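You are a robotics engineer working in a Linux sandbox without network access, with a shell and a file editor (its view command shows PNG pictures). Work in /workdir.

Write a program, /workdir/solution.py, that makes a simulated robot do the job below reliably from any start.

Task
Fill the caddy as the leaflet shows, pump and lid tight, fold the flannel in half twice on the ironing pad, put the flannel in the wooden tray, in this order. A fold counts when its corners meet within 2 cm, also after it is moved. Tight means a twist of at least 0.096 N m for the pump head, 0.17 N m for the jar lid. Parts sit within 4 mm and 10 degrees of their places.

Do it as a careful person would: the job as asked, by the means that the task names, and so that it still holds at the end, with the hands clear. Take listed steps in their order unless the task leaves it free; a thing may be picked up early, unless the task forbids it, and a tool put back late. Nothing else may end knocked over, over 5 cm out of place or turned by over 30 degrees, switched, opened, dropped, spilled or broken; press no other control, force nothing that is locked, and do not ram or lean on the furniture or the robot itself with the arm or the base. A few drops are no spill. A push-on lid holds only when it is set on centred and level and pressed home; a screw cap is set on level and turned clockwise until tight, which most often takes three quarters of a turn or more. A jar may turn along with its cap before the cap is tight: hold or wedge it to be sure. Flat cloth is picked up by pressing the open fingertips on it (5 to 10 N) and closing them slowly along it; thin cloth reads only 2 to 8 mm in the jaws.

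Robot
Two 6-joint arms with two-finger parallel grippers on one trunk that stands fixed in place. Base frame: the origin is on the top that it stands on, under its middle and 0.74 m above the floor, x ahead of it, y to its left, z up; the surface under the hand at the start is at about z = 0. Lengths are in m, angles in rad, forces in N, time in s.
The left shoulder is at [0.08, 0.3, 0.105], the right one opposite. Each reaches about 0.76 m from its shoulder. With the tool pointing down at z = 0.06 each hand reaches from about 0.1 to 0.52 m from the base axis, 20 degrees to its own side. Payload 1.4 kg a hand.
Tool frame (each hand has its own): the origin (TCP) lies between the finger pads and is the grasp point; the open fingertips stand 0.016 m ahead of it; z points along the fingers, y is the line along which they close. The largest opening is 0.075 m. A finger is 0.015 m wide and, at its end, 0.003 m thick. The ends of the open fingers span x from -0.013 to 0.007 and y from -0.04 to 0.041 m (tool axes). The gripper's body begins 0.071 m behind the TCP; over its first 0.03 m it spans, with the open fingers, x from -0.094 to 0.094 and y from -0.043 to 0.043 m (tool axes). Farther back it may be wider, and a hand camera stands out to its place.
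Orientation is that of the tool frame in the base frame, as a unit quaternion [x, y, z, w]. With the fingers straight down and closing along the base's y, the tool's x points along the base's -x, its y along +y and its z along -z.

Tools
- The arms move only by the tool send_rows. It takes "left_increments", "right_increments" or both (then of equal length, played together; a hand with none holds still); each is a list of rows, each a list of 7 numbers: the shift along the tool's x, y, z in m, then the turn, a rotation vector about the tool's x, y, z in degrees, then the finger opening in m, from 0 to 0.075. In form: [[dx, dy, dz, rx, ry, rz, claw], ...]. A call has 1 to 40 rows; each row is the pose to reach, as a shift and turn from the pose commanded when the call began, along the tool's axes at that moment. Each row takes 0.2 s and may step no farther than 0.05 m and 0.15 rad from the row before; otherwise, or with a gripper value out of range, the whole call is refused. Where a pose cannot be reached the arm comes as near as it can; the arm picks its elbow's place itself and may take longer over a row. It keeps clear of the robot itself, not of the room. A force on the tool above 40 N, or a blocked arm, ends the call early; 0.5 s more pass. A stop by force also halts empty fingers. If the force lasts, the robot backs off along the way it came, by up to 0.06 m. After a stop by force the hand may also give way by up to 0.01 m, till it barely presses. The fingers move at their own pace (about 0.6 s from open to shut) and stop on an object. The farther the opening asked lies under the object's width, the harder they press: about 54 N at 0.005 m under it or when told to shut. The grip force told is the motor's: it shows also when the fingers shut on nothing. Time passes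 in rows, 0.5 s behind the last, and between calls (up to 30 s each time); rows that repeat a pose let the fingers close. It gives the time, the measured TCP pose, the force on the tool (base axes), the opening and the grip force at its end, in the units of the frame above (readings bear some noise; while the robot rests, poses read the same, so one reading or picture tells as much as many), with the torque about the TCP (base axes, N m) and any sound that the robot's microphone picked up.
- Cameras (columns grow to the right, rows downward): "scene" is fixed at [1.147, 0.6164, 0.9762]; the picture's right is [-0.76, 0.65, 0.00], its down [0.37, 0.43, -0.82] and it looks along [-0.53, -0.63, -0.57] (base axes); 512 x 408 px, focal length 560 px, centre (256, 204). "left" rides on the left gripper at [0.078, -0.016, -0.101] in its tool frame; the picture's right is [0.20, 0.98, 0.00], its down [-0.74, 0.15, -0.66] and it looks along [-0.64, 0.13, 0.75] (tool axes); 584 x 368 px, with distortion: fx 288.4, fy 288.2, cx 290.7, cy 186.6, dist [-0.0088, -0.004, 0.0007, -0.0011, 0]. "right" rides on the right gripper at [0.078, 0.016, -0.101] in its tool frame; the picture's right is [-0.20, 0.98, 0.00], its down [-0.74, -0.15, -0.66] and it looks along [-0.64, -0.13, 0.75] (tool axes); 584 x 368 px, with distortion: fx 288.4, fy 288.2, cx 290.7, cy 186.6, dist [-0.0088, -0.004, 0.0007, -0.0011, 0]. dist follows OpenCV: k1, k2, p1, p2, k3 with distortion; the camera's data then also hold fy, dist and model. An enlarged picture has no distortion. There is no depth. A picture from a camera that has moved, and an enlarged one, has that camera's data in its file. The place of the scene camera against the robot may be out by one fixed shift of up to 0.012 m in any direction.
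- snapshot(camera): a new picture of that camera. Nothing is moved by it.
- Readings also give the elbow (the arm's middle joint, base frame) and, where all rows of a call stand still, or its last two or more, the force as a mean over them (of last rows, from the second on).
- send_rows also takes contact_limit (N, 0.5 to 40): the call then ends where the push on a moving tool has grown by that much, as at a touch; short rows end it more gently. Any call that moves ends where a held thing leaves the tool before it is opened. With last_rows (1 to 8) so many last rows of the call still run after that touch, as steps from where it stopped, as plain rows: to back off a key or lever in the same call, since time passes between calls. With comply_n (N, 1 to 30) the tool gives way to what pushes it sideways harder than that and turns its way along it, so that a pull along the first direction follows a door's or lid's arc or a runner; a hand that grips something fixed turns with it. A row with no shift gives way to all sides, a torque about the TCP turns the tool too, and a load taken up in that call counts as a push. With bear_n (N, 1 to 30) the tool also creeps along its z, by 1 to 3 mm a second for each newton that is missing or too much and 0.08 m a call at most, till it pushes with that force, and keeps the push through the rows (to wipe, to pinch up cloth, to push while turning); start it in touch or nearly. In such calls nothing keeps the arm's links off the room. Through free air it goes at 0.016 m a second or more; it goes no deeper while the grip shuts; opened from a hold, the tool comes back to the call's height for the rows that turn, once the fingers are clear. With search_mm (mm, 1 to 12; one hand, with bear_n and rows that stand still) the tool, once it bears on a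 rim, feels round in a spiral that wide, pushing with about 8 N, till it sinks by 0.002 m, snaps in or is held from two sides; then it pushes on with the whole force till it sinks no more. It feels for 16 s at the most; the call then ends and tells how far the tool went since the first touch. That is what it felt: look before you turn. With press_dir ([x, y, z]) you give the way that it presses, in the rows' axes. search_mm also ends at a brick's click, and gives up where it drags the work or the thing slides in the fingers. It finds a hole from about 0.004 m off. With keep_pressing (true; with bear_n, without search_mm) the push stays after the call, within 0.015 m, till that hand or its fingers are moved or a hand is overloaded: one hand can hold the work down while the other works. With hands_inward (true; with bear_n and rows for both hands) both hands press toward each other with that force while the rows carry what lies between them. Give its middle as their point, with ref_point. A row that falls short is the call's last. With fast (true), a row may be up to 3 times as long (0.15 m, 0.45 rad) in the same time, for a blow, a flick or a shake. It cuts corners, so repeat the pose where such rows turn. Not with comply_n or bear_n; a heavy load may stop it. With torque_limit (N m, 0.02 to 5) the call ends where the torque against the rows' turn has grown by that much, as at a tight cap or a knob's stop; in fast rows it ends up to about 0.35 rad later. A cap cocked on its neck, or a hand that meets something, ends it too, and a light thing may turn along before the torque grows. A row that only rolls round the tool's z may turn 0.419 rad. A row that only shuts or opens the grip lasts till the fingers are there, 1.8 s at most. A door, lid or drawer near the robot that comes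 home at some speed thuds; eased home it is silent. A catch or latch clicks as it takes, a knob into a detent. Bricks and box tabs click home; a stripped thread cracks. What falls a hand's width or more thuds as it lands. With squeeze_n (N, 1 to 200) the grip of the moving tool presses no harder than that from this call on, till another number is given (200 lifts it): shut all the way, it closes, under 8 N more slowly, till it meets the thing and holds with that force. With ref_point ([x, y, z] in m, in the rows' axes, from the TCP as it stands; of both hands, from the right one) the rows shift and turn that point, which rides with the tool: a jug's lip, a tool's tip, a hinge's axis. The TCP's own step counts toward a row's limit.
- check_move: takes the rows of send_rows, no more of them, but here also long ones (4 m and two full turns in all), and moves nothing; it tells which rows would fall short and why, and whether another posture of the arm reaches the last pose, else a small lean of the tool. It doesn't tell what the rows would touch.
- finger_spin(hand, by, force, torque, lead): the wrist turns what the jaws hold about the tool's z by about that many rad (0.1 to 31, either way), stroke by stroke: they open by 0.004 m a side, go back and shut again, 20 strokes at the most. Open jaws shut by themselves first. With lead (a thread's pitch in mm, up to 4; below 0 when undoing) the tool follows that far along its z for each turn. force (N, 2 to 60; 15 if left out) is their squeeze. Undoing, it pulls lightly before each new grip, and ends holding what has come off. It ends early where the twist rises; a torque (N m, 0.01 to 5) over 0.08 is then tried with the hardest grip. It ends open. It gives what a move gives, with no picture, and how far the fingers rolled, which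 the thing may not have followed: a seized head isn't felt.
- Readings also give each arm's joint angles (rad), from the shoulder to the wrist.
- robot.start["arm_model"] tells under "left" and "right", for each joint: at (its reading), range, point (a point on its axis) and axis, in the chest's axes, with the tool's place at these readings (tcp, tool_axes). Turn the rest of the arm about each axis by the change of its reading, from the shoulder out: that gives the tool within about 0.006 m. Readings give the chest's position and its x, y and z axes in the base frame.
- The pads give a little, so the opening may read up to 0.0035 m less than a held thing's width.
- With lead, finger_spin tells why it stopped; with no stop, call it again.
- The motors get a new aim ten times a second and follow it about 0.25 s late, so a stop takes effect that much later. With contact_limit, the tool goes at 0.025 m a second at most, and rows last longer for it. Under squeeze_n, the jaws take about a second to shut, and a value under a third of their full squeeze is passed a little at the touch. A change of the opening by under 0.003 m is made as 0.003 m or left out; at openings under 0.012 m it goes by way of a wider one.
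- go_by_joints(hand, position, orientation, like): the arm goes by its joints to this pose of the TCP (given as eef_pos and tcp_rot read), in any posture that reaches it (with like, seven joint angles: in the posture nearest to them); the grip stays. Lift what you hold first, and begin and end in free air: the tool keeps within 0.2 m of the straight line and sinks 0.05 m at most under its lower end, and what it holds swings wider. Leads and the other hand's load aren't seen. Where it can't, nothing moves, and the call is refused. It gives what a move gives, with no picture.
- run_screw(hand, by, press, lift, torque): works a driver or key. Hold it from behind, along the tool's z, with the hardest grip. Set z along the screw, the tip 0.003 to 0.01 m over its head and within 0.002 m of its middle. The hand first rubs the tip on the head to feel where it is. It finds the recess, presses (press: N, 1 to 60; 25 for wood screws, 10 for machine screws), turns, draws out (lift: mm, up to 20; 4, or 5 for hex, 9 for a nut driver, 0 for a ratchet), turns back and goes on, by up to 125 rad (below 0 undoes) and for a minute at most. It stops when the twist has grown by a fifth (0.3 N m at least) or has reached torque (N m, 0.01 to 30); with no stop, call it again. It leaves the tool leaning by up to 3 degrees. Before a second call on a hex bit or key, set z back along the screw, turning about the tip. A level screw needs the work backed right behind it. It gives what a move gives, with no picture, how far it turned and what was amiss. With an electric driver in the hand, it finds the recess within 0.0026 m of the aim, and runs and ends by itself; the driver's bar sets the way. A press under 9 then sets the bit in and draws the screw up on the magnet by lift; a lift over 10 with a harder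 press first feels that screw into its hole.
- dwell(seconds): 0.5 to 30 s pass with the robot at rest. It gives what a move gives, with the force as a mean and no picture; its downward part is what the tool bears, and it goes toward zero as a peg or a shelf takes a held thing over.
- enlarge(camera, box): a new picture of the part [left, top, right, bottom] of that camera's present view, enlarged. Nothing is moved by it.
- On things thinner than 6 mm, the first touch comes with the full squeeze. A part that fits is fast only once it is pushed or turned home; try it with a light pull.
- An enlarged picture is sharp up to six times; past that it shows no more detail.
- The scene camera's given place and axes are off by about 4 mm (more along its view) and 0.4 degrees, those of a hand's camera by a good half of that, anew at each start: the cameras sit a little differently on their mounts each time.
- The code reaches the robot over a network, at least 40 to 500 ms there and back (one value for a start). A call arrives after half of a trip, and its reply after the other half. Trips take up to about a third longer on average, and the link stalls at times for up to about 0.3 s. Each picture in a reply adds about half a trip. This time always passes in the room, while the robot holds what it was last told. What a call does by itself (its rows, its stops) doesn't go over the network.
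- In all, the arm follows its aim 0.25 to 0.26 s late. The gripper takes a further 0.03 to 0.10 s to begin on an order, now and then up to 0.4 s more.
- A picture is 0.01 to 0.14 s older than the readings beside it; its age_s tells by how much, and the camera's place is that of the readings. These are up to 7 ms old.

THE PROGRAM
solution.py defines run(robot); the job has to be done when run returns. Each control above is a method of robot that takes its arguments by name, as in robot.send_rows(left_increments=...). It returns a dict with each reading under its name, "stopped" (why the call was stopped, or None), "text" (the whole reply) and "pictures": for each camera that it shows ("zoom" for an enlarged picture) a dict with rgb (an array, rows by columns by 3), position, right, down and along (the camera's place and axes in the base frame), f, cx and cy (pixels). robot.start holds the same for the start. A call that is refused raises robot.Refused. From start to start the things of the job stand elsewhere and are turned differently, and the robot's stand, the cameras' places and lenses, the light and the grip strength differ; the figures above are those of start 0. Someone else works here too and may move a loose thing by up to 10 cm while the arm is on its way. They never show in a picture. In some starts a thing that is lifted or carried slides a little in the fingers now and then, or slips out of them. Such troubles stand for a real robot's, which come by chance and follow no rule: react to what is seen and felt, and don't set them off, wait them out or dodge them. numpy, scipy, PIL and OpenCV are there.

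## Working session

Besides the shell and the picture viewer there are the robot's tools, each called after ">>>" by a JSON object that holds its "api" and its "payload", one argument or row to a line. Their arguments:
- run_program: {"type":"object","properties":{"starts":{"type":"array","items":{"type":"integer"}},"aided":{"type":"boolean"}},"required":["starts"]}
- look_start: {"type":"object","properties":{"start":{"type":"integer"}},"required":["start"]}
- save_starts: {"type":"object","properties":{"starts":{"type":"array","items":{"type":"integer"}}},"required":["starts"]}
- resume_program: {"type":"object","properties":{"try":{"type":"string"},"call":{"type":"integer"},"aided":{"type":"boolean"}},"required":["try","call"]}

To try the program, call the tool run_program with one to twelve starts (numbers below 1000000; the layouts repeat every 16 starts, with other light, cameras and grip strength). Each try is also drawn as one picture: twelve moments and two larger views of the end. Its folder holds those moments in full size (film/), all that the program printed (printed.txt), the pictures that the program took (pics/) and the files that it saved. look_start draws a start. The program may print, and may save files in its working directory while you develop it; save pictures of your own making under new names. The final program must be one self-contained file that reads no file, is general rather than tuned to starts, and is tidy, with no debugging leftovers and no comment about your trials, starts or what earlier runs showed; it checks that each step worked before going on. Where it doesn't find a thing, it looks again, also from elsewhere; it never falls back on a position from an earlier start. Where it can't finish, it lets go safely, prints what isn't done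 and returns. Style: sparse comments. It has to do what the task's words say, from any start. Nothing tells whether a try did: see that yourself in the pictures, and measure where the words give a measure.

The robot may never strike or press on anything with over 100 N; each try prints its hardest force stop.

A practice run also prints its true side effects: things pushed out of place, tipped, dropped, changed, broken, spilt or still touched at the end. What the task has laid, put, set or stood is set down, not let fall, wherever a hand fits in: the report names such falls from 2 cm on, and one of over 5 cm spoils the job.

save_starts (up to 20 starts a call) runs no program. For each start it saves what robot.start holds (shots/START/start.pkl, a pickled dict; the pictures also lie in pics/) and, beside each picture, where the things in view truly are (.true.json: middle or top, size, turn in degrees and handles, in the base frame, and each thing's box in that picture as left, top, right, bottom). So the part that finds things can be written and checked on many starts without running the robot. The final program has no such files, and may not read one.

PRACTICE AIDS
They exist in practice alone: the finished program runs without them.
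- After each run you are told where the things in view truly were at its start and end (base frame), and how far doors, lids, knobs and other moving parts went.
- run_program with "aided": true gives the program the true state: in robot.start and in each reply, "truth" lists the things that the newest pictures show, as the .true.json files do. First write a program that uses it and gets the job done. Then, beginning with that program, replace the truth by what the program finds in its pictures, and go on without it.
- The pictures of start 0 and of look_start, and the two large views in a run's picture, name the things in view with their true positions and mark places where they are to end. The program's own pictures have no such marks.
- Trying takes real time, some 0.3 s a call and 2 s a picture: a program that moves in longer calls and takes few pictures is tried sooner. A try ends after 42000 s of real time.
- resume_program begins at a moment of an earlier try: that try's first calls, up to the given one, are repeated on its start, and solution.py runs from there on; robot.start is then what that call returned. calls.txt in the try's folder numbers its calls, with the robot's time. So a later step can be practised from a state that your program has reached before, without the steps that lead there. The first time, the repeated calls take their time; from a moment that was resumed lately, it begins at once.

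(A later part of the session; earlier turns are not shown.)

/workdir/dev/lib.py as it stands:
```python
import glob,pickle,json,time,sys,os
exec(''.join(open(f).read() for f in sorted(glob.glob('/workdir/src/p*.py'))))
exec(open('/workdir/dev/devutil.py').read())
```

```bash
cd /workdir; cat runs/044_start120/log.txt | cut -c1-260 | head -150
```

```text
[0 0] > survey
[3 13]    send_rows 17 {} r p[ 305.4 -282.8  175.5] F[ 2.2 -0.6  1.1] M[ 0.02 -0.03  0.02] w74.9 g0  
[5 13] look#1 cpu 0.5  cad9 fla10 pad10 lea10 bot8 lid8 dis8 res10 hol8 tea8 jar7 soa8 blo9 sha8 pum7 || cad7 fla10 pad6 lea8 lid6 dis6 res3 hol7 tea7 jar3 soa4 sha5 fin10 ERR bottle[ 1 -5  0] jar[ 3 -4  0] holder[ 2 -4 -1] tealight[ 2 -3  0] shade[ 2 -3  0] d
[6 13] look#2 cpu 0.8  cad9 fla10 pad10 lea10 bot8 lid8 dis8 hol8 tea8 jar7 blo9 sha8 pum7 res10 soa8 || cad8 fla10 pad9 lea8 lid6 dis6 hol7 tea7 jar5 sha6 res8 soa4 fin10 || cad8 fla10 pad9 tra8 lea10 bot7 lid9 dis8 hol8 tea9 jar9 blo9 sha7 pum8 res8 soa9 ERR
[6 13] < survey None cpu 11.5
[6 13] CKPT 6 survey
[6 13] > install bottle
[6 13] > plan bottle
[6 13] < plan Grip(m11.4 pitch22 yaw-60 side0 way[0. 0. 1.]) None cpu 0.3
[6 13] > grasp bottle
[7 22]    send_rows 21 {} r p[ 334.  -725.2  106.5] F[-6.2  9.5 -4.3] M[-0.01 -0.03 -0.04] w61.9 g0  
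[9 22] look#3 cpu 0.3  cad8 bot4 lid6 dis5 fin9 || cad9 fla10 pad10 bot7 lid8 dis8 hol8 tea8 jar7 blo9 sha8 pum8 res9 soa8 ERR bottle[ 1 -4  0] jar[ 3 -3  0] holder[ 2 -3 -1] tealight[ 3 -3  0] shade[ 2 -2 -1] dish[ 3 -2  0] rest[ 2 -3  0] soap[ 2 -3 -1] lid[ 
[10 25]    send_rows 6 {} r p[ 332.4 -725.1   66.1] F[ 1.8 -2.2  0.1] M[ 0.06  0.05 -0.01] w61.9 g0  
[10 25]    stroke0 miss [ 0.9  1.2 -2. ]
[12 25] look#4 cpu 0.3  cad6 bot5 lid5 dis7 hol7 blo10 pum7 fin10 || bot8 lid10 hol9 blo10 pum8 ERR bottle[ 2 -4  0] jar[ 3 -4  0] holder[ 3 -3 -1] tealight[ 3 -3  0] shade[ 2 -2 -1] dish[ 3 -2  0] rest[ 2 -3  0] soap[ 2 -3 -1] lid[ 3 -3  0] caddy[ 2 -4  0] bl
[13 28]    send_rows 6 {} r p[ 330.4 -727.6   57.9] F[ 3.6 -5.   0.8] M[ 0.04  0.09 -0.03] w61.9 g0  
[13 28]    stroke miss [-0.7 -1.2  1.1]
[14 30]    send_rows 6 {} r p[ 331.6 -726.4   55.3] F[-0.1  2.6  0.9] M[ 0.02  0.05 -0.08] w61.9 g0  
[14 30]    stroke miss [ 0.5  0.2 -0.7]
[15 31]    send_rows 2 {'squeeze_n': 40} r p[ 331.7 -726.2   55.5] F[ 1.7 -1.9  0.1] M[ 0.06  0.06 -0.05] w48.5 g39  
[15 31] @ GR [ 0.5  0.2 -0.7] -0.4
[15 31] < grasp True cpu 0.8
[16 33]    send_rows 4 {} r p[ 329.8 -724.    68.7] F[-4.7  7.6 -4.3] M[ 0.02  0.01 -0.07] w48.5 g39  
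[16 33] > bring
[17 36]    send_rows 10 {} r p[ 231.5 -701.9   88.9] F[-0.8  3.  -2.4] M[-0.02  0.03  0.05] w48.5 g39  
[19 36] look#5 cpu 0.7  cad10 lea8 bot6 lid5 || cad9 fla10 pad10 lea10 bot8 lid8 dis8 hol8 tea8 jar7 blo8 sha8 pum8 res10 soa8 ERR bottle[ 2 -4  0] jar[ 3 -3  0] holder[ 2 -3 -1] tealight[ 3 -3  0] shade[ 2 -2 -1] dish[ 3 -2  0] rest[ 2 -3  0] soap[ 2 -3 -1] l
[20 39]    send_rows 6 {} r p[ 230.6 -701.9   85.3] F[ 0.6 -0.5 -0.8] M[0.06 0.06 0.01] w48.5 g39  
[20 39]    stroke0 miss [-0.2  2.2  2. ]
[22 39] look#6 cpu 0.5  cad7 lea10 bot6 || cad10 lea8 bot6 blo10 pum7 ERR bottle[ 2 -3  0] jar[ 3 -3  0] holder[ 2 -3 -1] tealight[ 3 -3  0] shade[ 2 -2 -1] dish[ 3 -2  0] rest[ 2 -3  0] soap[ 2 -3 -1] lid[ 3 -3  0] caddy[ 2 -4  0] block[ 2 -4  0]
[23 42]    send_rows 6 {} r p[ 229.8 -705.4   78. ] F[-2.5  5.4 -2.9] M[-0.08  0.02 -0.02] w48.5 g39  
[23 42]    stroke miss [-0.7 -0.7  0. ]
[24 44]    send_rows 6 {} r p[ 228.9 -704.1   62.2] F[ 1.8 -2.2  5.2] M[-0.04  0.05 -0.04] w48.5 g38  
[25 45]    send_rows 6 {} r p[ 228.2 -703.9   62.7] F[ 1.4 -1.9  1.7] M[-0.02  0.04  0.  ] w48.5 g38  
[27 45] look#7 cpu 1.3  cad9 lea8 bot6 blo1 || cad9 lea8 bot9 blo10 pum8 ERR bottle[ 3 -3 -1] jar[ 3 -3  0] holder[ 2 -3 -1] tealight[ 3 -3  0] shade[ 2 -2 -1] dish[ 3 -2  0] rest[ 2 -3  0] soap[ 2 -3 -1] lid[ 3 -3  0] caddy[ 2 -4  0] block[ 2 -4  0]
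[27 45] @ LOW bott s0 ok [-2,0,0] t0 [230,-614]90
[27 45] < bring None cpu 2.8
[27 45] CKPT 27 bring
[27 45] > release caddy
[28 48]    send_rows 2 {} r p[ 228.4 -703.8   62.6] F[ 0.2 -1.9 -0.3] M[ 0.02  0.   -0.01] w57.4 g0  
[29 50]    send_rows 5 {} r p[ 228.3 -702.8  105. ] F[ 0.2  1.3 -1.4] M[-0.04  0.02 -0.01] w57.4 g0  
[29 50] < release None cpu 0.0
[31 50] look#8 cpu 1.6  cad9 lea10 bot5 lid5 fin10 || cad10 lea7 bot8 blo10 pum7 ERR bottle[ 3 -4  0] jar[ 3 -3  0] holder[ 2 -3 -1] tealight[ 3 -3  0] shade[ 2 -2 -1] dish[ 3 -2  0] rest[ 2 -3  0] soap[ 2 -3 -1] lid[ 3 -3  0] caddy[ 2 -4  0] block[ 2 -4  0]
[31 50] < install None cpu 5.5
[31 50] CKPT 31 install
[31 50] @ T bott 50
[31 50] > install pump
[31 50] > plan pump
[31 50] < plan Grip(m9.7 pitch30 yaw-16 side0 way[0. 0. 1.]) None cpu 0.2
[31 50] > grasp pump
[32 57]    send_rows 18 {} r p[ 327.9 -636.1  117.5] F[-2.3  2.  -1.1] M[ 0.04 -0.07 -0.1 ] w43.4 g0  
[34 57] look#9 cpu 0.4  cad10 bot9 lid6 dis5 hol6 tea8 blo6 sha4 pum4 soa7 || cad9 fla10 pad10 lea10 bot6 lid8 dis8 hol8 tea7 jar7 blo8 sha7 pum7 res10 soa9 ERR bottle[ 2 -3  0] jar[ 3 -3  0] holder[ 2 -3 -1] tealight[ 3 -2  0] dish[ 2 -2  0] rest[ 2 -3  0] so
[35 60]    send_rows 6 {} r p[ 331.8 -633.3   88.8] F[-2.2  1.7  1.4] M[0.05 0.05 0.04] w43.4 g0  
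[35 60]    stroke0 miss [ 0.3 -1.   4.1]
[37 60] look#10 cpu 2.2  cad8 bot9 lid6 dis4 hol5 tea4 jar4 blo8 sha8 pum5 res1 soa7 || cad9 bot8 hol8 tea8 jar6 blo9 pum7 ERR bottle[ 2 -4  0] jar[ 3 -3  0] holder[ 2 -3 -1] tealight[ 2 -2  0] dish[ 2 -2  0] rest[ 2 -2  0] soap[ 1 -2 -1] lid[ 3 -2  0] caddy[ 
[38 64]    send_rows 6 {} r p[ 331.2 -633.5   74.5] F[0.5 0.5 0.3] M[ 0.01  0.06 -0.05] w43.4 g0  
[38 64]    stroke miss [0.9 0.1 1.4]
[39 66]    send_rows 6 {} r p[ 330.  -633.4   72.1] F[ 2.8 -3.8  1.5] M[ 0.03  0.09 -0.02] w43.4 g0  
[39 66]    stroke miss [-0.2  0.2 -0.1]
[40 68]    send_rows 2 {'squeeze_n': 200} r p[ 329.7 -633.    70.6] F[ 0.2 -1.2  0.8] M[0.01 0.05 0.02] w29.8 g58  
[40 68] @ GR [-0.2  0.2 -0.1] -1.6
[40 68] < grasp True cpu 2.8
[41 70]    send_rows 6 {} r p[ 330.  -632.8  123.8] F[-0.3  2.9 -2.6] M[-0.06 -0.02 -0.03] w29.8 g58  
[41 70] > sweep pump True
[41 70] < sweep 2.0943951023931953 Grip(m9.2 pitch30 yaw-20 side0 way[0. 0. 1.]) cpu 0.0
[41 70] > bring
[42 72]    send_rows 7 {} r p[ 230.9 -706.8  191.7] F[-1.8  9.7 -4.9] M[-0.08  0.   -0.08] w29.8 g58  
[44 72] look#11 cpu 0.7  bot7 lid6 dis6 hol5 tea9 blo8 sha8 pum7 soa5 || cad9 fla10 pad10 lea10 bot7 lid8 dis8 hol8 tea8 jar7 blo6 sha8 pum10 res10 soa8 ERR bottle[ 2 -3  0] jar[ 3 -3  0] holder[ 2 -3 -1] tealight[ 2 -2  0] dish[ 2 -2  0] rest[ 2 -2  0] soap[ 
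[45 75]    send_rows 6 {} r p[ 228.9 -705.7  175.9] F[ 0.8 -2.9  1.5] M[ 0.07  0.08 -0.06] w29.8 g58  
[45 75]    stroke0 miss [ 0.1  0.1 -1.6]
[47 75] look#12 cpu 0.5  bot7 lid7 dis6 hol4 tea6 blo8 sha9 pum7 soa5 || cad9 lea7 bot8 blo6 pum8 ERR bottle[ 2 -3  0] jar[ 3 -3  0] holder[ 2 -3 -1] tealight[ 2 -2  0] dish[ 2 -2  0] rest[ 2 -2  0] soap[ 1 -2 -1] lid[ 3 -2  0] caddy[ 2 -3  0] block[ 2 -4  0]
[48 78]    send_rows 6 {} r p[ 228.4 -705.7  175.9] F[ 1.6 -2.9  2.2] M[0.03 0.04 0.01] w29.8 g58  
[48 78]    stroke miss [-0.5 -0.4  1.4]
[49 80]    send_rows 8 {} r p[ 228.4 -706.6  134.7] F[ 0.9 -2.6  2.5] M[0.05 0.03 0.  ] w29.8 g58  
[50 82]    send_rows 6 {} r p[ 228.2 -707.1  128.5] F[ 2.9 -5.6  2.2] M[ 0.08  0.04 -0.04] w29.8 g58  
[50 82]    stroke0 miss [ 0.  -0.7 -2.3]
[52 82] look#13 cpu 2.1  cad6 bot6 lid7 dis5 hol3 tea5 jar4 blo8 pum7 soa5 || cad10 lea6 bot8 blo7 pum7 ERR bottle[ 2 -3  0] jar[ 3 -3  0] holder[ 2 -3 -1] tealight[ 2 -2  0] dish[ 2 -2  0] rest[ 2 -2  0] soap[ 2 -2  0] lid[ 3 -2  0] caddy[ 2 -3  0] block[ 2 -
[53 86]    send_rows 6 {} r p[ 229.1 -705.6  126.9] F[ 0.6 -1.7 -0.5] M[ 0.05  0.02 -0.04] w29.8 g58  
[53 86]    stroke miss [0.5 0.6 1.1]
[54 88]    send_rows 6 {} r p[ 226.5 -704.8  116.1] F[-0.1  0.   4.3] M[0.06 0.09 0.02] w29.8 g58  
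[55 90]    send_rows 6 {} r p[ 226.2 -705.2  116.6] F[-0.5  3.2 -0.9] M[-0.07  0.12 -0.1 ] w29.8 g58  
[57 90] look#14 cpu 8.0  cad8 bot6 lid7 dis5 hol3 tea6 jar3 blo7 pum7 soa5 || cad9 lea7 bot7 blo5 pum7 ERR bottle[ 3 -4  0] jar[ 3 -3  0] holder[ 2 -3 -1] tealight[ 2 -2  0] dish[ 2 -2  0] rest[ 2 -2  0] soap[ 2 -2  0] lid[ 2 -2  0] caddy[ 2 -4  0] block[ 2 -4
[57 90] @ LOW pump s0 ok [-2,0,0] t0 [230,-612]90
[57 90] < bring None cpu 11.6
[57 90] CKPT 57 bring
[58 106]    send_rows 32 {} r p[ 235.6 -695.7  114.8] F[-1.3  0.5  6.5] M[0.07 0.03 0.05] w29.8 g58  
[59 107]    send_rows 5 {} r p[ 235.2 -696.4  116.5] F[ 4.2 -5.7  3.9] M[ 0.16 -0.03 -0.01] w29.8 g58  
[59 107] @ TW pump 120 N8 0.05 before 50 [230,-612]90
[59 107] > release bottle
[60 109]    send_rows 2 {} r p[ 234.3 -696.8  115.4] F[ 0.6 -0.5  0.7] M[0.   0.08 0.02] w69.8 g0  
[61 111]    send_rows 6 {} r p[ 249.1 -684.2  149.1] F[-3.1  3.5 -2.3] M[-0.09 -0.03 -0.02] w69.8 g0  
[61 111] < release None cpu 0.0
[63 111] look#15 cpu 0.3  cad9 lea6 bot6 pum5 fin9 || cad9 fla10 pad10 lea10 bot5 lid8 dis8 hol8 tea8 jar7 blo9 sha8 pum9 res10 soa8 ERR bottle[ 2 -4  0] jar[ 3 -3  0] holder[ 2 -3 -1] tealight[ 2 -2  0] dish[ 3 -2  0] rest[ 2 -2  0] soap[ 2 -2  0] lid[ 3 -2  
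[63 111] > sweep pump
[63 111] < sweep 1.1344640137963142 Grip(m10.2 pitch45 yaw-75 side0 way[0. 0. 1.]) cpu 0.1
[63 111] > grasp pump
[64 115]    send_rows 13 {} r p[ 230.7 -699.6  158.5] F[-1.4  3.5 -1.9] M[-0.05 -0.01 -0.09] w69.8 g0  
[66 115] look#16 cpu 1.4  lea7 bot4 pum5 fin10 || cad9 fla10 pad10 lea10 bot6 lid8 dis8 hol8 tea8 jar7 blo9 sha8 pum8 res10 soa8 ERR bottle[ 2 -4  0] jar[ 3 -3  0] holder[ 2 -3 -1] tealight[ 2 -2  0] dish[ 3 -2  0] rest[ 2 -2  0] soap[ 2 -2  0] lid[ 3 -3  0] c
[67 119]    send_rows 6 {} r p[ 230.9 -700.2  132.3] F[0.6 0.1 1. ] M[0.05 0.01 0.  ] w69.8 g0  
[67 119]    stroke0 miss [ 1.5 -0.1  5.9]
[69 119] look#17 cpu 0.2  lea6 bot4 lid10 pum5 fin10 || cad9 lea10 bot9 blo10 pum8 ERR bottle[ 2 -4  0] jar[ 3 -3  0] holder[ 2 -3 -1] tealight[ 2 -2  0] dish[ 3 -2  0] rest[ 2 -2  0] soap[ 2 -2  0] lid[ 3 -3  0] caddy[ 2 -4  0] block[ 2 -3  0]
[70 122]    send_rows 6 {} r p[ 229.5 -701.6  116.2] F[0.1 0.9 0.9] M[ 0.03  0.   -0.05] w69.8 g0  
[70 122]    stroke miss [ 0.5 -1.1  1.6]
[71 124]    send_rows 6 {} r p[ 228.2 -699.6  111.9] F[ 0.5 -0.4  0.1] M[ 0.   -0.01 -0.08] w69.8 g0  
[71 124]    stroke miss [-0.5  1.  -1.5]
[72 125]    send_rows 2 {'squeeze_n': 200} r p[ 227.9 -699.7  111.6] F[ 1.6 -0.6 -0.2] M[-0.04 -0.1  -0.06] w29.5 g58  
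[72 125] @ GR [-0.5  1.  -1.5] -1.9
[72 125] < grasp True cpu 1.7
[73 130]    send_rows 21 {} r p[ 237.4 -695.2  112.7] F[-2.2  1.4  6.1] M[-0.03  0.06  0.04] w29.5 g57  
[74 132]    send_rows 5 {} r p[ 236.3 -695.8  114.6] F[-5.1  3.6 -3. ] M[-0.07  0.03  0.02] w29.5 g58  
[74 132] @ TW pump 65 N8 0.04 before 291 [230,-612]90
[74 132] > release bottle
[75 133]    send_rows 2 {} r p[ 236.3 -695.9  114.8] F[-1.3  0.2 -0.6] M[-0.02  0.03  0.01] w69.6 g0  
[76 134]    send_rows 5 {} r p[ 235.9 -694.5  153.9] F[-5.2  3.7 -3.4] M[-0.07 -0.09  0.06] w69.6 g0  
[76 134] < release None cpu 0.0
[78 134] look#18 cpu 0.3  lea6 bot5 pum6 fin10 || cad9 fla10 pad10 lea10 bot6 lid8 dis8 hol8 tea8 jar7 blo9 sha8 pum9 res10 soa8 ERR bottle[ 2 -4  0] jar[ 3 -3  0] holder[ 2 -3 -1] tealight[ 3 -2  0] shade[ 2 -2 -1] dish[ 3 -2  0] rest[ 2 -3  0] soap[ 2 -2  0]
[78 134] > sweep pump
[78 134] < sweep 2.5307274153917776 Grip(m7.8 pitch45 yaw5 side0 way[0. 0. 1.]) cpu 0.1
[78 134] > grasp pump
[79 142]    send_rows 29 {} r p[ 233.5 -706.2  167.8] F[-1.2  9.4 -3.9] M[-0.04 -0.07 -0.04] w69.6 g0  
[81 142] look#19 cpu 0.4  fla10 pad10 bot3 lid8 dis5 hol4 tea8 jar5 blo8 sha5 pum7 res9 soa4 fin9 || cad9 fla10 pad10 lea10 bot7 lid8 dis8 hol8 tea8 jar7 blo9 sha8 pum8 res10 soa8 ERR bottle[ 2 -4  0] jar[ 3 -3  0] holder[ 2 -3 -1] tealight[ 3 -2  0] shade[ 2 
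[82 145]    send_rows 6 {} r p[ 231.3 -707.4  132.1] F[-0.2  0.3 -0.4] M[ 0.06  0.05 -0.03] w69.6 g0  
[82 145]    stroke0 miss [1.  0.1 0.4]
[84 145] look#20 cpu 0.3  cad7 fla7 pad10 bot6 lid8 dis6 hol5 tea8 jar4 blo7 sha5 pum6 res9 soa1 fin10 || cad9 lea10 bot8 blo10 pum8 ERR bottle[ 2 -4  0] jar[ 3 -3  0] holder[ 2 -3 -1] tealight[ 3 -2  0] dish[ 3 -2  0] rest[ 2 -2  0] soap[ 2 -2  0] lid[ 3 -3  
[85 148]    send_rows 6 {} r p[ 229.5 -709.   119.4] F[-0.2 -1.8  0.3] M[0.04 0.04 0.  ] w69.6 g0  
[85 148]    stroke miss [-0.7 -1.2 -0.5]
[86 150]    send_rows 2 {'squeeze_n': 200} r p[ 229.8 -707.9  120.1] F[ 0.3 -2.5  1.5] M[ 0.03  0.01 -0.01] w29.5 g57  
[86 150] @ GR [-0.7 -1.2 -0.5] 0.3
[86 150] < grasp True cpu 0.9
[87 158]    send_rows 37 {} r p[ 236.  -696.4  115.4] F[-5.   5.   2.1] M[-0.1   0.11  0.03] w29.5 g57  
[88 160]    send_rows 5 {} r p[ 234.2 -697.8  117.8] F[-0.2  0.7  0.2] M[-0.06  0.05 -0.04] w29.5 g57  
[88 160] @ TW pump 145 N8 0.03 before 226 [230,-612]90
[88 160] > release bottle
[89 161]    send_rows 2 {} r p[ 234.8 -697.5  117.6] F[ 1.5 -1.1  0.1] M[-0.05  0.01  0.03] w69.6 g0  
[90 163]    send_rows 5 {} r p[ 235.3 -695.7  157.6] F[-1.4  0.3 -1.4] M[-0.04 -0.02 -0.03] w69.6 g0  
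[90 163] < release None cpu 0.0
[92 163] look#21 cpu 0.3  lea7 bot6 pum6 fin10 || cad9 fla10 pad10 lea10 bot6 lid8 dis8 hol8 tea8 jar7 blo9 sha8 pum8 res10 soa8 ERR bottle[ 2 -4  0] jar[ 3 -3  0] holder[ 2 -3 -1] tealight[ 3 -2  0] dish[ 3 -2  0] rest[ 2 -3  0] soap[ 2 -2  0] lid[ 3 -3  0] c
[92 163] > sweep pump
[92 163] < sweep 2.5307274153917776 Grip(m8.1 pitch45 yaw5 side0 way[0. 0. 1.]) cpu 0.1
[92 163] > grasp pump
[93 171]    send_rows 30 {} r p[ 232.5 -705.7  168. ] F[ 0.3  2.5 -0.8] M[ 0.04  0.03 -0.01] w69.6 g0  
[95 171] look#22 cpu 0.4  fla10 pad10 bot3 lid7 dis4 hol4 tea8 jar5 blo8 sha6 pum6 res9 soa4 fin9 || cad9 fla10 pad10 lea10 bot6 lid8 dis8 hol8 tea8 jar7 blo9 sha8 pum7 res10 soa8 ERR bottle[ 2 -4  0] jar[ 3 -3  0] holder[ 2 -3 -1] tealight[ 3 -3  0] dish[ 3 -
[96 173]    send_rows 6 {} r p[ 231.9 -707.8  132.9] F[ 0.8 -4.9  1.9] M[ 0.08  0.04 -0.03] w69.6 g0  
[96 173]    stroke0 miss [ 1.8 -0.5  1.3]
[98 173] look#23 cpu 0.4  cad9 fla8 pad9 bot6 lid7 dis5 hol5 tea8 jar4 blo7 sha6 pum6 res9 soa1 fin10 || cad9 lea10 bot8 blo10 pum7 ERR bottle[ 2 -4  0] jar[ 3 -3  0] holder[ 2 -3 -1] tealight[ 3 -3  0] dish[ 3 -2  0] rest[ 2 -3  0] soap[ 2 -2  0] lid[ 3 -3  0
[99 176]    send_rows 6 {} r p[ 228.8 -708.1  121.4] F[ 0.6 -2.3  0.6] M[0.05 0.05 0.01] w69.6 g0  
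[99 176]    stroke miss [-1.2 -0.6  1.3]
[100 178]    send_rows 6 {} r p[ 229.8 -705.8  118.8] F[ 1.1 -2.2  0.9] M[ 0.02  0.04 -0.03] w69.6 g0  
[100 178]    stroke miss [-0.2  1.8 -0.4]
[101 180]    send_rows 2 {'squeeze_n': 200} r p[ 229.6 -706.5  118.5] F[ 0.2 -1.8  0.6] M[ 0.06  0.03 -0.02] w30.0 g58  
[101 180] @ GR [-0.2  1.8 -0.4] -0.7
```

```bash
cd /workdir; cat dev/xg.py dev/xk.py; cat dev/devutil.py | head -120
```

```text
def TT(): return {NAMES.get(n,'pump' if n=='pump head' else n):t for n,t in STATE['truth'].items()}
def dyaw(a,b): return TT()[a]['yaw']-TT()[b]['yaw'] if a in TT() else 0
def caddy_at(): return I(STATE['truth']['bamboo caddy']['centre'][:2])+'%.0f'%STATE['truth']['bamboo caddy']['yaw'] if STATE['truth'] else ''
_lower=Caddy.lower
def lower(self,part,target):
    name=self.arm.held;STATE['stirs']=0
    t=STATE['t'];ok=_lower(self,part,target);T=inv(target())@self.world[name]
    log('@ LOW',name[:4],'s%d'%STATE['stirs'],'ok' if ok else 'FAIL',I(T[:3,3]),'t%.0f'%(tilt_of(T)/DEG),caddy_at());return ok
Caddy.lower=lower
_stir=Caddy.stir
def stir(self,part,target,*a):
    STATE['stirs']=STATE.get('stirs',0)+1;_stir(self,part,target,*a);log('   stirred',(place_of(inv(target())@self.world[self.arm.held])*1000).round(1))
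Caddy.stir=stir
_stroke=Arm.stroke
def stroke(self,g,way=Z):
    f=_stroke(self,g,way);log('   stroke0 miss',((self.tip-tips(g))*1000).round(1))
    def again(g): f(g);log('   stroke miss',((self.tip-tips(g))*1000).round(1));STATE['goal']=g
    return again
Arm.stroke=stroke
_jaws=Arm.jaws
def jaws(self,claw,squeeze=None):
    a=self.tip;_jaws(self,claw,squeeze)
    if squeeze and 'goal' in STATE: log('@ GR',((a-tips(STATE['goal']))*1000).round(1),'%.1f'%((self.tip-tips(STATE['goal']))[2]*1000))
Arm.jaws=jaws
_twist=Caddy.twist
def twist(self,a,push):
    name=self.arm.held;d=dyaw(name,PARTS[name].base);r=_twist(self,a,push)
    log('@ TW',name,'%.0f N%.0f'%(a/DEG,push),r,'before %.0f'%(d%360),caddy_at());return r
Caddy.twist=twist
def report():
    T=TT()
    if not T: return
    c=T['caddy'];C=shift(np.array(c['centre'])*[1,1,0])@turn(Z,np.radians(c['yaw']-90));out=[]
    for n,p in PARTS.items():
        root=n
        while PARTS[root].base!='caddy': root=PARTS[root].base
        if n in T: out.append('%s%s'%(n[:3],I(np.r_[(carry(inv(C),np.array([T[n]['centre']]))[0]-np.array(PARTS[root].seat)*MM)[:2],T[n]['foot_top_z'][1]])))
    log('@ END',*out,'nozzle %.0f'%(T['pump']['yaw']-c['yaw']),caddy_at())
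_finish=Flannel.finish
def finish(self):
    report();STATE['stage']='flat';_finish(self);log('@ DONE')
Flannel.finish=finish
_ins=Caddy.install
def ins(self,n): _ins(self,n);log('@ T',n[:4],'%.0f'%STATE['t'])
Caddy.install=ins

START=int(os.getcwd().split('start')[-1]) if 'start' in os.getcwd() else 0
def offs(F):
    c=tcorners();B=np.array(F.axes);return np.array([B@(c[i]-c.mean(0))*[1,-1] for i in(2,1,0,3)])
def spread_(): c=tcorners();return 1000*norm(c[:,None,:2]-c[:,:2],axis=-1).max()
def pushed(F,p):
    view=F.eyes.around(shift(p),.1,.06);keep(view.rgb,'pushed');keep(F.eyes.hand(F.left).rgb,'hand');c=tcorners()[[2,1,0,3]]
    pad=STATE['truth']['ironing pad'];v=F.axes[1]
    log('@ PU',I((c-pad.get('centre',pad.get('top')))@v-PAD),'z',I(c[:,2]),'%.0f'%spread_())
Flannel.pushed=pushed
_shut=Flannel.shut
def shut(F,lip,lean):
    if KIND=='A':
        F.left.glide(F.dustpan(lip(6.5,15),lean));F.left.jaws(0,40)
    else: _shut(F,lip,lean)
    keep(F.eyes.around(shift(lip(0,0)),.1,.06).rgb,'shut')
    log('@ SH l%d w%.1f'%(lean,F.left.width*1000),I(F.left.tip-lip(0,0)))
Flannel.shut=shut
KIND='ABC'[START%3];OVERHANG=dict(A=0.02,B=0.023,C=0.03)[KIND];LAST=(30,50)[START%2];WALL=(-40,-20)[START//2%2]
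def cloth_only(robot):
    world=Map();eyes=Eyes(robot,world);R,L=Arm(robot,'right',world),Arm(robot,'left',world);STATE['cap']=430
    log('@ V',KIND,LAST,WALL);STATE['stage']='flat'
    Caddy(world,eyes,R).survey();F=Flannel(world,eyes,R,L)
    def once(outline):
        del F.to_tray;SHOTS[:]=SHOTS[-1:];before=offs(F);F.take_stack(outline);arm=L;pad,u,v=F.axes_of('pad')
        F.carry({arm:[shift(0.03*Z+0.005*v)@arm.pose]});arm.command=arm.reading
        p0=arm.tip+((pad-arm.tip)@v+0.085)*v
        key=lambda a,z,l:leaned(posed(aimed(heading(u),0),at_height(p0+a*MM*v,z)),-v,l)
        F.carry({arm:[posed(arm.pose,at_height(arm.tip-0.03*v,150)),key(-80,177,45)]},18*MM)
        F.carry({arm:[key(*k) for k in((-80,137,45),(-45,97,45),(-13,62,LAST),(0,39,LAST))]},11*MM)
        _letgo([arm],0.04,0.05);STATE['stage']='to_tray'
    F.to_tray=once
    _finish(F);log('@ DONE')
def caddy_only(robot):
    STATE['cap']=1300;Flannel.finish=lambda F:report();_run(robot)
experiment=cloth_only if START<120 else caddy_only
import pickle,time,glob
np.set_printoptions(precision=4,suppress=True,linewidth=200)
NAMES={'dispenser bottle':'bottle','hand cream jar':'jar','tealight holder':'holder','red tealight':'tealight','amber glass shade':'shade','soap dish':'dish','slatted soap rest':'rest','honey soap':'soap','jar lid':'lid','bamboo caddy':'caddy','pump block':'block','ironing pad':'pad','wooden tray':'tray','caddy leaflet':'leaflet'}
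def truth_poses(things):
    P={}
    for t in things:
        n=NAMES.get(t['name'])
        if n:
            c=t.get('centre',t.get('top'));P[n]=shift([c[0],c[1],0])@turn(Z,np.radians(t['yaw']-(90 if n in('caddy','leaflet') else 0)))
        if n=='block': P['pump']=shift([c[0],c[1],0.054])@turn(Z,np.radians(t['yaw']-90))
    return P
def draw(w,view,sc=1.5,mask=True):
    im=cv2.resize(view.rgb[:,:,::-1],None,fx=sc,fy=sc,interpolation=cv2.INTER_CUBIC)
    im=(255*(im/255.)**0.8).astype(np.uint8)
    if mask:
        cs=cv2.findContours(view.mask.astype(np.uint8),cv2.RETR_LIST,cv2.CHAIN_APPROX_NONE)[0]
        cv2.drawContours(im,[((c+0.5)*sc).astype(np.int32) for c in cs],-1,(255,255,0),1)
    if not hasattr(view,'seen'): view.seen=w.in_sight(view)
    for name,shape,index,T,J in w.models(view):
        uv=view.project(carry(T,shape.outline(place_of(inv(T)@view.T),index)))
        m=getattr(view,'match',{}).get(name);m=np.ones(len(uv)) if m is None or len(m)!=len(uv) else m
        for u,k in zip(uv,m): cv2.circle(im,tuple((((u+0.5)*sc-0.5)*8).round().astype(int)),7,(0,255,0) if k>0.5 else (255,0,255),-1,cv2.LINE_AA,3)
    return im
def sheet(ims,cols):
    h=max(i.shape[0] for i in ims);w=max(i.shape[1] for i in ims);rows=-(-len(ims)//cols)
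    S=np.zeros((rows*h,cols*w,3),np.uint8)
    for k,i in enumerate(ims): S[k//cols*h:k//cols*h+i.shape[0],k%cols*w:k%cols*w+i.shape[1]]=i
    return S
class Fake:
    def __init__(s,start): s.start=start

def state_of(eyes):
    w=eyes.world
    return dict(world={k:v for k,v in vars(w).items() if k!='arms'},eyes={k:v for k,v in vars(eyes).items() if k not in('robot','world','whole')},
        arms={n:{k:({a:b for a,b in v.items() if a!='pictures'} if k=='reply' else v) for k,v in vars(a).items() if k not in('robot','world','body_skin')} for n,a in w.arms.items()})
def rebuild(d,robot=None,whole=None):
    w=Map();vars(w).update(d['world'])
    e=Eyes.__new__(Eyes);vars(e).update(d['eyes'],robot=robot,world=w,whole=whole and View(whole,'scene'))
    for n,v in d['arms'].items():
        a=Arm.__new__(Arm);vars(a).update(v,robot=robot,world=w,body_skin=np.vstack([skin(p,14) for p in hand_pieces(1 if n=='right' else -1)]));w.arms[n]=a
    return w,e,w.arms['right'],w.arms['left']
def load_look(folder,k):
    d=pickle.load(open('%s/look%03d.pkl'%(folder,k),'rb'));w,e,R,L=rebuild(d['state'])
    vs=[]
    for c,p in d['views']:
        calls=[int(l.split()[0]) for l in open(folder+'/calls.txt') if l.split()[-1] in('enlarge','snapshot')]
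        files=sorted([f for f in glob.glob(folder+'/pics/*.png') if '/000_' not in f],key=lambda f:int(f.split('/')[-1].split('_')[0]))
        fs=[files[calls.index(p['call'])-len(calls)]] if 'call' in p else [folder+'/pics/000_%s.png'%c.split()[0]]
        p['rgb']=cv2.imread(fs[0])[:,:,::-1];vs.append(View(p,c))
    return w,e,R,L,vs,d['truth']
```

```bash
cd /workdir; grep -nE '@ (LOW|T |!!)|> (install|plan|set_down|find|grasp)|< plan|force|STOP|stirred' runs/044_start120/log.txt | sed -n '/install dish/,$p' | cut -c1-200 | head -70
```

```text
549:[368 653] > install dish
550:[368 653] > plan dish
551:[368 653] < plan Grip(m6.7 pitch38 yaw-84 side0 way[-0.   0.3  1. ]) None cpu 0.1
552:[368 653] > grasp dish
576:[387 689]    stirred [-0.3 -1.9  4.5]
581:[393 704]    stirred [-2.3 -7.2 12.4]
584:[396 718]    stirred [-2.2 -7.8 14.9]
586:[398 718] @ LOW dish s3 FAIL [-6,-19,17] t3 [230,-612]90
595:[405 745]    stirred [ -2.5 -10.6  21.4]
597:[408 778]    send_rows 34 {} r p[ 214.4 -502.1   37.2] F[-0.3 -0.6  4.6] M[ 0.16  0.7  -0.07] w54.5 g35 stopped in row 8 (right hand): the force on the tool passed its limit at 46 N (the readings 
598:[408 778]    stirred [ -1.6 -10.2  32.4]
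600:[411 787]    send_rows 35 {} r p[ 215.1 -500.    37.5] F[ 2.2 -0.9  6.2] M[ 0.17  0.99 -0.13] w54.5 g35 stopped in row 14 (right hand): the force on the tool passed its limit at 41 N (the readings
601:[411 787]    stirred [  1.2 -16.2  36.4]
603:[413 787] @ LOW dish s3 FAIL [1,-15,36] t8 [232,-614]90
612:[420 826]    stirred [-4.4 -9.3 26.7]
615:[423 838]    stirred [-9.9 -4.7 28.1]
618:[426 854]    stirred [ -9.9 -11.1  31.5]
620:[428 854] @ LOW dish s3 FAIL [-10,-13,32] t5 [234,-615]89
628:[435 895]    send_rows 34 {} r p[ 210.1 -505.6   34.3] F[3.3 2.6 8.2] M[ 0.17  1.46 -0.31] w54.7 g35 stopped in row 16 (right hand): the force on the tool passed its limit at 44 N (the readings ar
629:[435 895]    stirred [ -6.2 -10.1  40.1]
631:[438 900]    send_rows 35 {} r p[ 213.4 -500.8   34.1] F[1.  1.7 3.8] M[ 0.17  0.5  -0.11] w54.7 g35 stopped in row 6 (right hand): the force on the tool passed its limit at 56 N (the readings are
632:[438 900]    stirred [ -1.1 -12.3  40. ]
635:[441 911]    stirred [  0.  -11.2  28.8]
637:[443 911] @ LOW dish s3 FAIL [1,-11,29] t5 [235,-615]89
639:[444 943] @ !! the dish does not go into its place
653:[458 974] @ LOW dish s0 FAIL [8,-3,17] t2 [237,-663]84
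663:[467 986] @ LOW dish s0 FAIL [14,-4,16] t3 [237,-663]84
673:[476 998] @ LOW dish s0 FAIL [14,-3,17] t3 [237,-663]84
683:[485 1010] @ LOW dish s0 FAIL [15,-4,17] t3 [237,-663]84
685:[486 1013] @ !! the dish does not go into its place
689:[489 1018] > install tealight
690:[489 1018] > plan tealight
691:[489 1018] < plan Grip(m11.6 pitch0 yaw60 side0 way[0. 0. 1.]) None cpu 0.3
692:[489 1018] > grasp tealight
697:[493 1025] > plan tealight
698:[493 1025] < plan Grip(m11.3 pitch7 yaw-45 side0 way[0. 0. 1.]) None cpu 0.3
699:[493 1025] > grasp tealight
703:[496 1038] > plan tealight
704:[496 1038] < plan Grip(m11.3 pitch7 yaw-45 side0 way[0. 0. 1.]) None cpu 0.3
705:[496 1038] > grasp tealight
729:[515 1080]    stirred [ 0.1 -2.5  5.1]
732:[518 1088]    stirred [-0.7  0.6  4.5]
735:[521 1097]    stirred [-0.5 -0.5  4.7]
739:[526 1100] @ LOW teal s3 FAIL [0,1,5] t0 [235,-661]85
748:[533 1117]    stirred [-1.  -0.4  5.3]
751:[536 1126]    stirred [-0.8  0.2  5. ]
754:[539 1134]    stirred [-1.1 -1.1  5.7]
756:[541 1134] @ LOW teal s3 FAIL [-1,0,5] t0 [235,-661]85
765:[548 1153]    stirred [ 0.3 -0.7  5.8]
768:[551 1162]    stirred [ 0.3 -0.8  5.5]
771:[554 1170]    stirred [-0.  -0.5  5.3]
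773:[556 1170] @ LOW teal s3 FAIL [0,0,5] t0 [235,-662]85
782:[563 1189]    stirred [ 0.6 -0.6  5.5]
785:[566 1199]    stirred [1.1 0.2 5.4]
788:[569 1209]    stirred [-0.8 -0.9  5.7]
790:[571 1209] @ LOW teal s3 FAIL [-1,0,5] t0 [236,-662]85
792:[572 1211] @ !! the tealight does not go into its place
804:[583 1224] @ LOW teal s0 ok [1,0,2] t1 [236,-662]85
812:[587 1230] > plan tealight
813:[587 1230] < plan Grip(m11.3 pitch7 yaw-45 side0 way[0. 0. 1.]) None cpu 0.3
814:[587 1230] > grasp tealight
838:[608 1263]    stirred [0.4 1.2 4.8]
841:[611 1272]    stirred [-1.1  2.1  4. ]
844:[614 1280]    stirred [-0.9 -0.9  4.2]
848:[619 1283] @ LOW teal s3 ok [-2,1,4] t0 [238,-664]84
858:[623 1287] @ T teal 1287
859:[623 1287] > install shade
860:[623 1287] > plan shade
861:[623 1287] < plan Grip(m11.1 pitch15 yaw-15 side0 way[0. 0. 1.]) None cpu 0.3
862:[623 1287] > grasp shade
```

View /workdir/runs/044_start120/film.png

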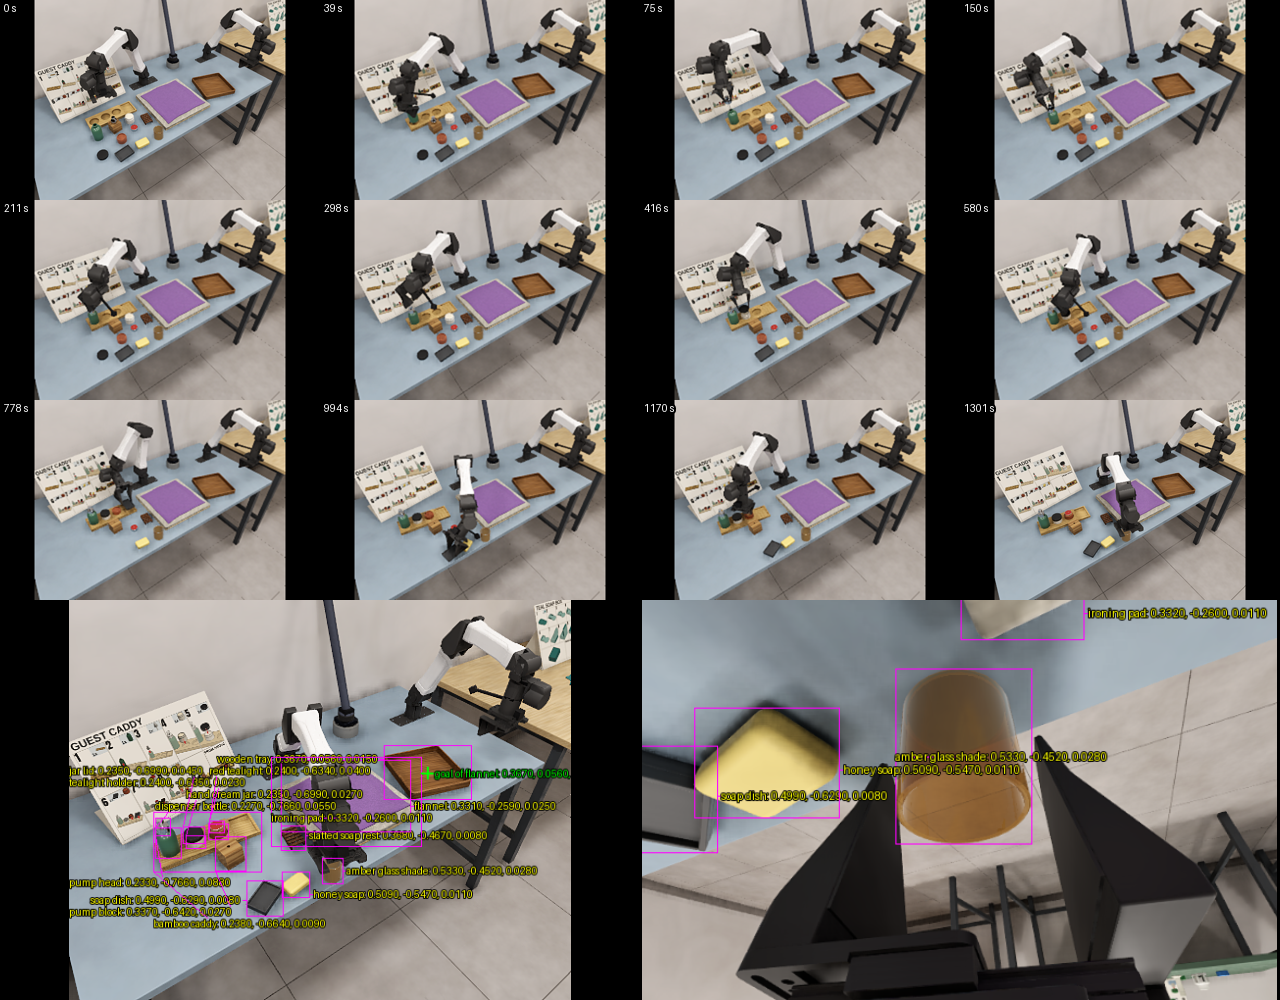

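```bash
cd /workdir; sed -n 552,600p runs/044_start120/log.txt | sed -E 's/ERR.*(dish\[[^]]*\]).*(caddy\[[^]]*\]).*/ERR \1 \2/; s/look#([0-9]+) cpu [0-9.]+ (.*)ERR/look#\1 \2 ERR/' | sed -E 's/(lea|bot|lid|blo|pum|fla|pad|hol|tea|jar|sha|soa|res|tra)[0-9]+ //g' | cut -c1-170; cat /tmp/t.py
```

```text
[368 653] > grasp dish
[369 658]    send_rows 14 {} r p[ 496.  -647.8   71.1] F[-5.   2.7 -1.2] M[ 0.04 -0.04  0.03] w67.0 g0  
[371 658] look#83  cad6 dis7 fin10 || cad9 dis8  ERR dish[ 3 -2  0] caddy[ 3 -4  0]
[372 661]    send_rows 6 {} r p[ 499.6 -655.9   41.2] F[-1.9  1.3  0.5] M[ 0.05 -0.04 -0.03] w67.0 g0  
[372 661]    stroke0 miss [1.4 0.5 6.7]
[374 661] look#84  dis6 fin10 || dis7  ERR dish[ 3 -2  0] caddy[ 3 -4  0]
[375 663]    send_rows 6 {} r p[ 496.4 -661.4   26.3] F[-4.4  2.1  0. ] M[ 0.03  0.03 -0.04] w67.0 g0  
[375 663]    stroke miss [-1.3 -1.2  2.2]
[376 665]    send_rows 6 {} r p[ 497.2 -659.9   22.7] F[-1.3  1.4  0.8] M[-0.01  0.02  0.  ] w67.0 g0  
[376 665]    stroke miss [-0.4  0.8 -0.4]
[377 667]    send_rows 2 {'squeeze_n': 35} r p[ 497.  -659.7   20.2] F[ 1.4 -0.5  0.3] M[ 0.01  0.04 -0.01] w54.5 g34  
[377 667] @ GR [-0.4  0.8 -0.4] -3.0
[377 667] < grasp True cpu 0.5
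[378 668]    send_rows 2 {} r p[ 494.4 -658.2   33. ] F[-1.4  1.  -2.8] M[-0.06 -0.01  0.03] w54.5 g34  
[378 668] > bring
[379 673]    send_rows 21 {} r p[ 227.1 -505.8   50. ] F[ 2.5 -3.   1.2] M[ 0.08  0.08 -0.04] w54.5 g34  
[381 673] look#85  cad7 dis5 || cad9 dis8  ERR dish[ 2 -4  0] caddy[ 3 -4  0]
[382 676]    send_rows 6 {} r p[ 227.  -506.3   40.5] F[0.5 1.4 0.2] M[0.03 0.08 0.  ] w54.5 g34  
[382 676]    stroke0 miss [-0.9 -0.  -2. ]
[384 676] look#86  cad8 dis5 || cad9 dis8  ERR dish[ 2 -3  0] caddy[ 3 -4  0]
[385 679]    send_rows 6 {} r p[ 227.2 -506.2   38. ] F[ 1.2 -0.4  0.4] M[-0.03  0.08 -0.03] w54.5 g34  
[385 679]    stroke miss [-0.6  0.1  0.9]
[386 681]    send_rows 6 {} r p[ 227.7 -506.1   30.1] F[-0.6  0.5  5.3] M[-0.06  0.01 -0.06] w54.5 g34  
[387 689]    send_rows 34 {} r p[ 229.5 -506.8   30.4] F[ 0.7 -2.7  0.5] M[0.   0.01 0.08] w54.5 g34  
[387 689]    stirred [-0.3 -1.9  4.5]
[389 689] look#87  cad8 dis5 || cad9 dis8  ERR dish[10 -4  2] caddy[ 3 -4  0]
[390 693]    send_rows 6 {} r p[ 227.8 -509.6   29.2] F[-0.1 -0.4  4.2] M[0.14 0.19 0.01] w54.5 g34  
[392 693] look#88  cad7 dis8 || cad10 dis5  ERR dish[12 -5  9] caddy[ 3 -4  0]
[393 704]    send_rows 34 {} r p[ 225.9 -508.3   27.9] F[-1.3 -1.7  1.9] M[ 0.07 -0.24  0.03] w54.5 g35  
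[393 704]    stirred [-2.3 -7.2 12.4]
[395 704] look#89  cad5 dis4 || cad9 dis6  ERR dish[13 -6 13] caddy[ 3 -3  0]
[396 718]    send_rows 34 {} r p[ 224.2 -507.4   28.5] F[ 1.4 -2.3  5.1] M[ 0.24  0.15 -0.1 ] w54.5 g34  
[396 718]    stirred [-2.2 -7.8 14.9]
[398 718] look#90  cad4 dis5 || cad9 dis7  ERR dish[23 -9 16] caddy[ 3 -4  0]
[398 718] @ LOW dish s3 FAIL [-6,-19,17] t3 [230,-612]90
[399 724]    send_rows 4 {} r p[ 224.8 -506.8   32.5] F[-0.5  0.1 -2. ] M[-0.04 -0.05  0.01] w54.5 g34  
[400 726]    send_rows 6 {} r p[ 209.1 -502.3   35.6] F[2.  2.6 5.6] M[0.21 0.47 0.  ] w54.5 g34  
[400 726]    stroke0 miss [ 3.7 -2.   7.1]
[402 726] look#91 MOVED ['caddy'] cad3 dis5 || cad9 dis6  ERR dish[ 23 -10  16] caddy[ 2 -4  0]
[403 736]    send_rows 6 {} r p[ 202.9 -501.    35.1] F[-1.4  2.6 11.3] M[-0.08  0.25 -0.18] w54.5 g34  
[403 736]    stroke miss [ 4.8  0.1 10.5]
[404 737]    send_rows 6 {} r p[ 205.7 -501.2   30.9] F[-4.   2.6 21. ] M[ 0.2   0.4  -0.05] w54.5 g34  
[405 745]    send_rows 34 {} r p[ 208.5 -503.5   33. ] F[-0.3  0.5 10.6] M[ 0.29  0.29 -0.01] w54.5 g35  
[405 745]    stirred [ -2.5 -10.6  21.4]
[407 745] look#92  cad3 dis8 || cad9 dis6  ERR dish[ 19 -10  17] caddy[ 2 -3  0]
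[408 778]    send_rows 34 {} r p[ 214.4 -502.1   37.2] F[-0.3 -0.6  4.6] M[ 0.16  0.7  -0.07] w54.5 g35 stopped in row 8 (right hand): the force on the tool passed its li
[408 778]    stirred [ -1.6 -10.2  32.4]
[410 778] look#93  cad8 dis6 || cad9 dis5  ERR dish[ 29 -12  23] caddy[ 2 -4  0]
[411 787]    send_rows 35 {} r p[ 215.1 -500.    37.5] F[ 2.2 -0.9  6.2] M[ 0.17  0.99 -0.13] w54.5 g35 stopped in row 14 (right hand): the force on the tool passed its l
exec(open('/workdir/dev/lib.py').read())
import pickle,sys
f=sys.argv[1]
for k in range(int(sys.argv[2]),int(sys.argv[3])+1):
    d=pickle.load(open('%s/look%03d.pkl'%(f,k+1),'rb'));t0=pickle.load(open('%s/look%03d.pkl'%(f,k),'rb'))['truth']
    print(k,' '.join('%s%s y%.0f t%.0f'%(n.split()[-1],(np.array(t['centre'])*1000).round().astype(int),t['yaw'],t['tilt']) for n,t in t0.items() if any(a in n for a in sys.argv[4:])))
```

```bash
cd /workdir; sed -n 1,254p src/p2_shapes.py | sed -n '/^Part/,$p'; grep -n "Part(" src/p*.py | head -20
```

```text
src/p6_eyes.py:7:    'bottle': Part('caddy', (0, WELLS[0], 6), 12, 12, 40, [50], 40),
src/p6_eyes.py:8:    'pump': Part('bottle', (0, 0, 92), 53, 6, 4, [30.6], 200),
src/p6_eyes.py:9:    'jar': Part('caddy', (0, WELLS[1], 6), 12, 12, 16, [50], 40),
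src/p6_eyes.py:10:    'lid': Part('jar', (0, 0, 37.5), 4.5, 4.5, 3.5, [52], 200),
src/p6_eyes.py:11:    'holder': Part('caddy', (0, WELLS[2], 6), 12, 12, 15.5, [50], 35),
src/p6_eyes.py:12:    'dish': Part('caddy', (0, 101.7, 6), 7, 7, 9.5, [55], 35),
src/p6_eyes.py:13:    'rest': Part('dish', (0, 0, 10.5), 5.5, 5.5, 7.5, [45], 35),
src/p6_eyes.py:14:    'tealight': Part('holder', (0, 0, 26), 7, 7, 9, [38], 12),
src/p6_eyes.py:15:    'soap': Part('rest', (0, 0, 16), 0, 0, 4, [42, 65], 15),
src/p6_eyes.py:16:    'shade': Part('holder', (0, 0, 27), 14, 6, 26, [51], 25)}
```

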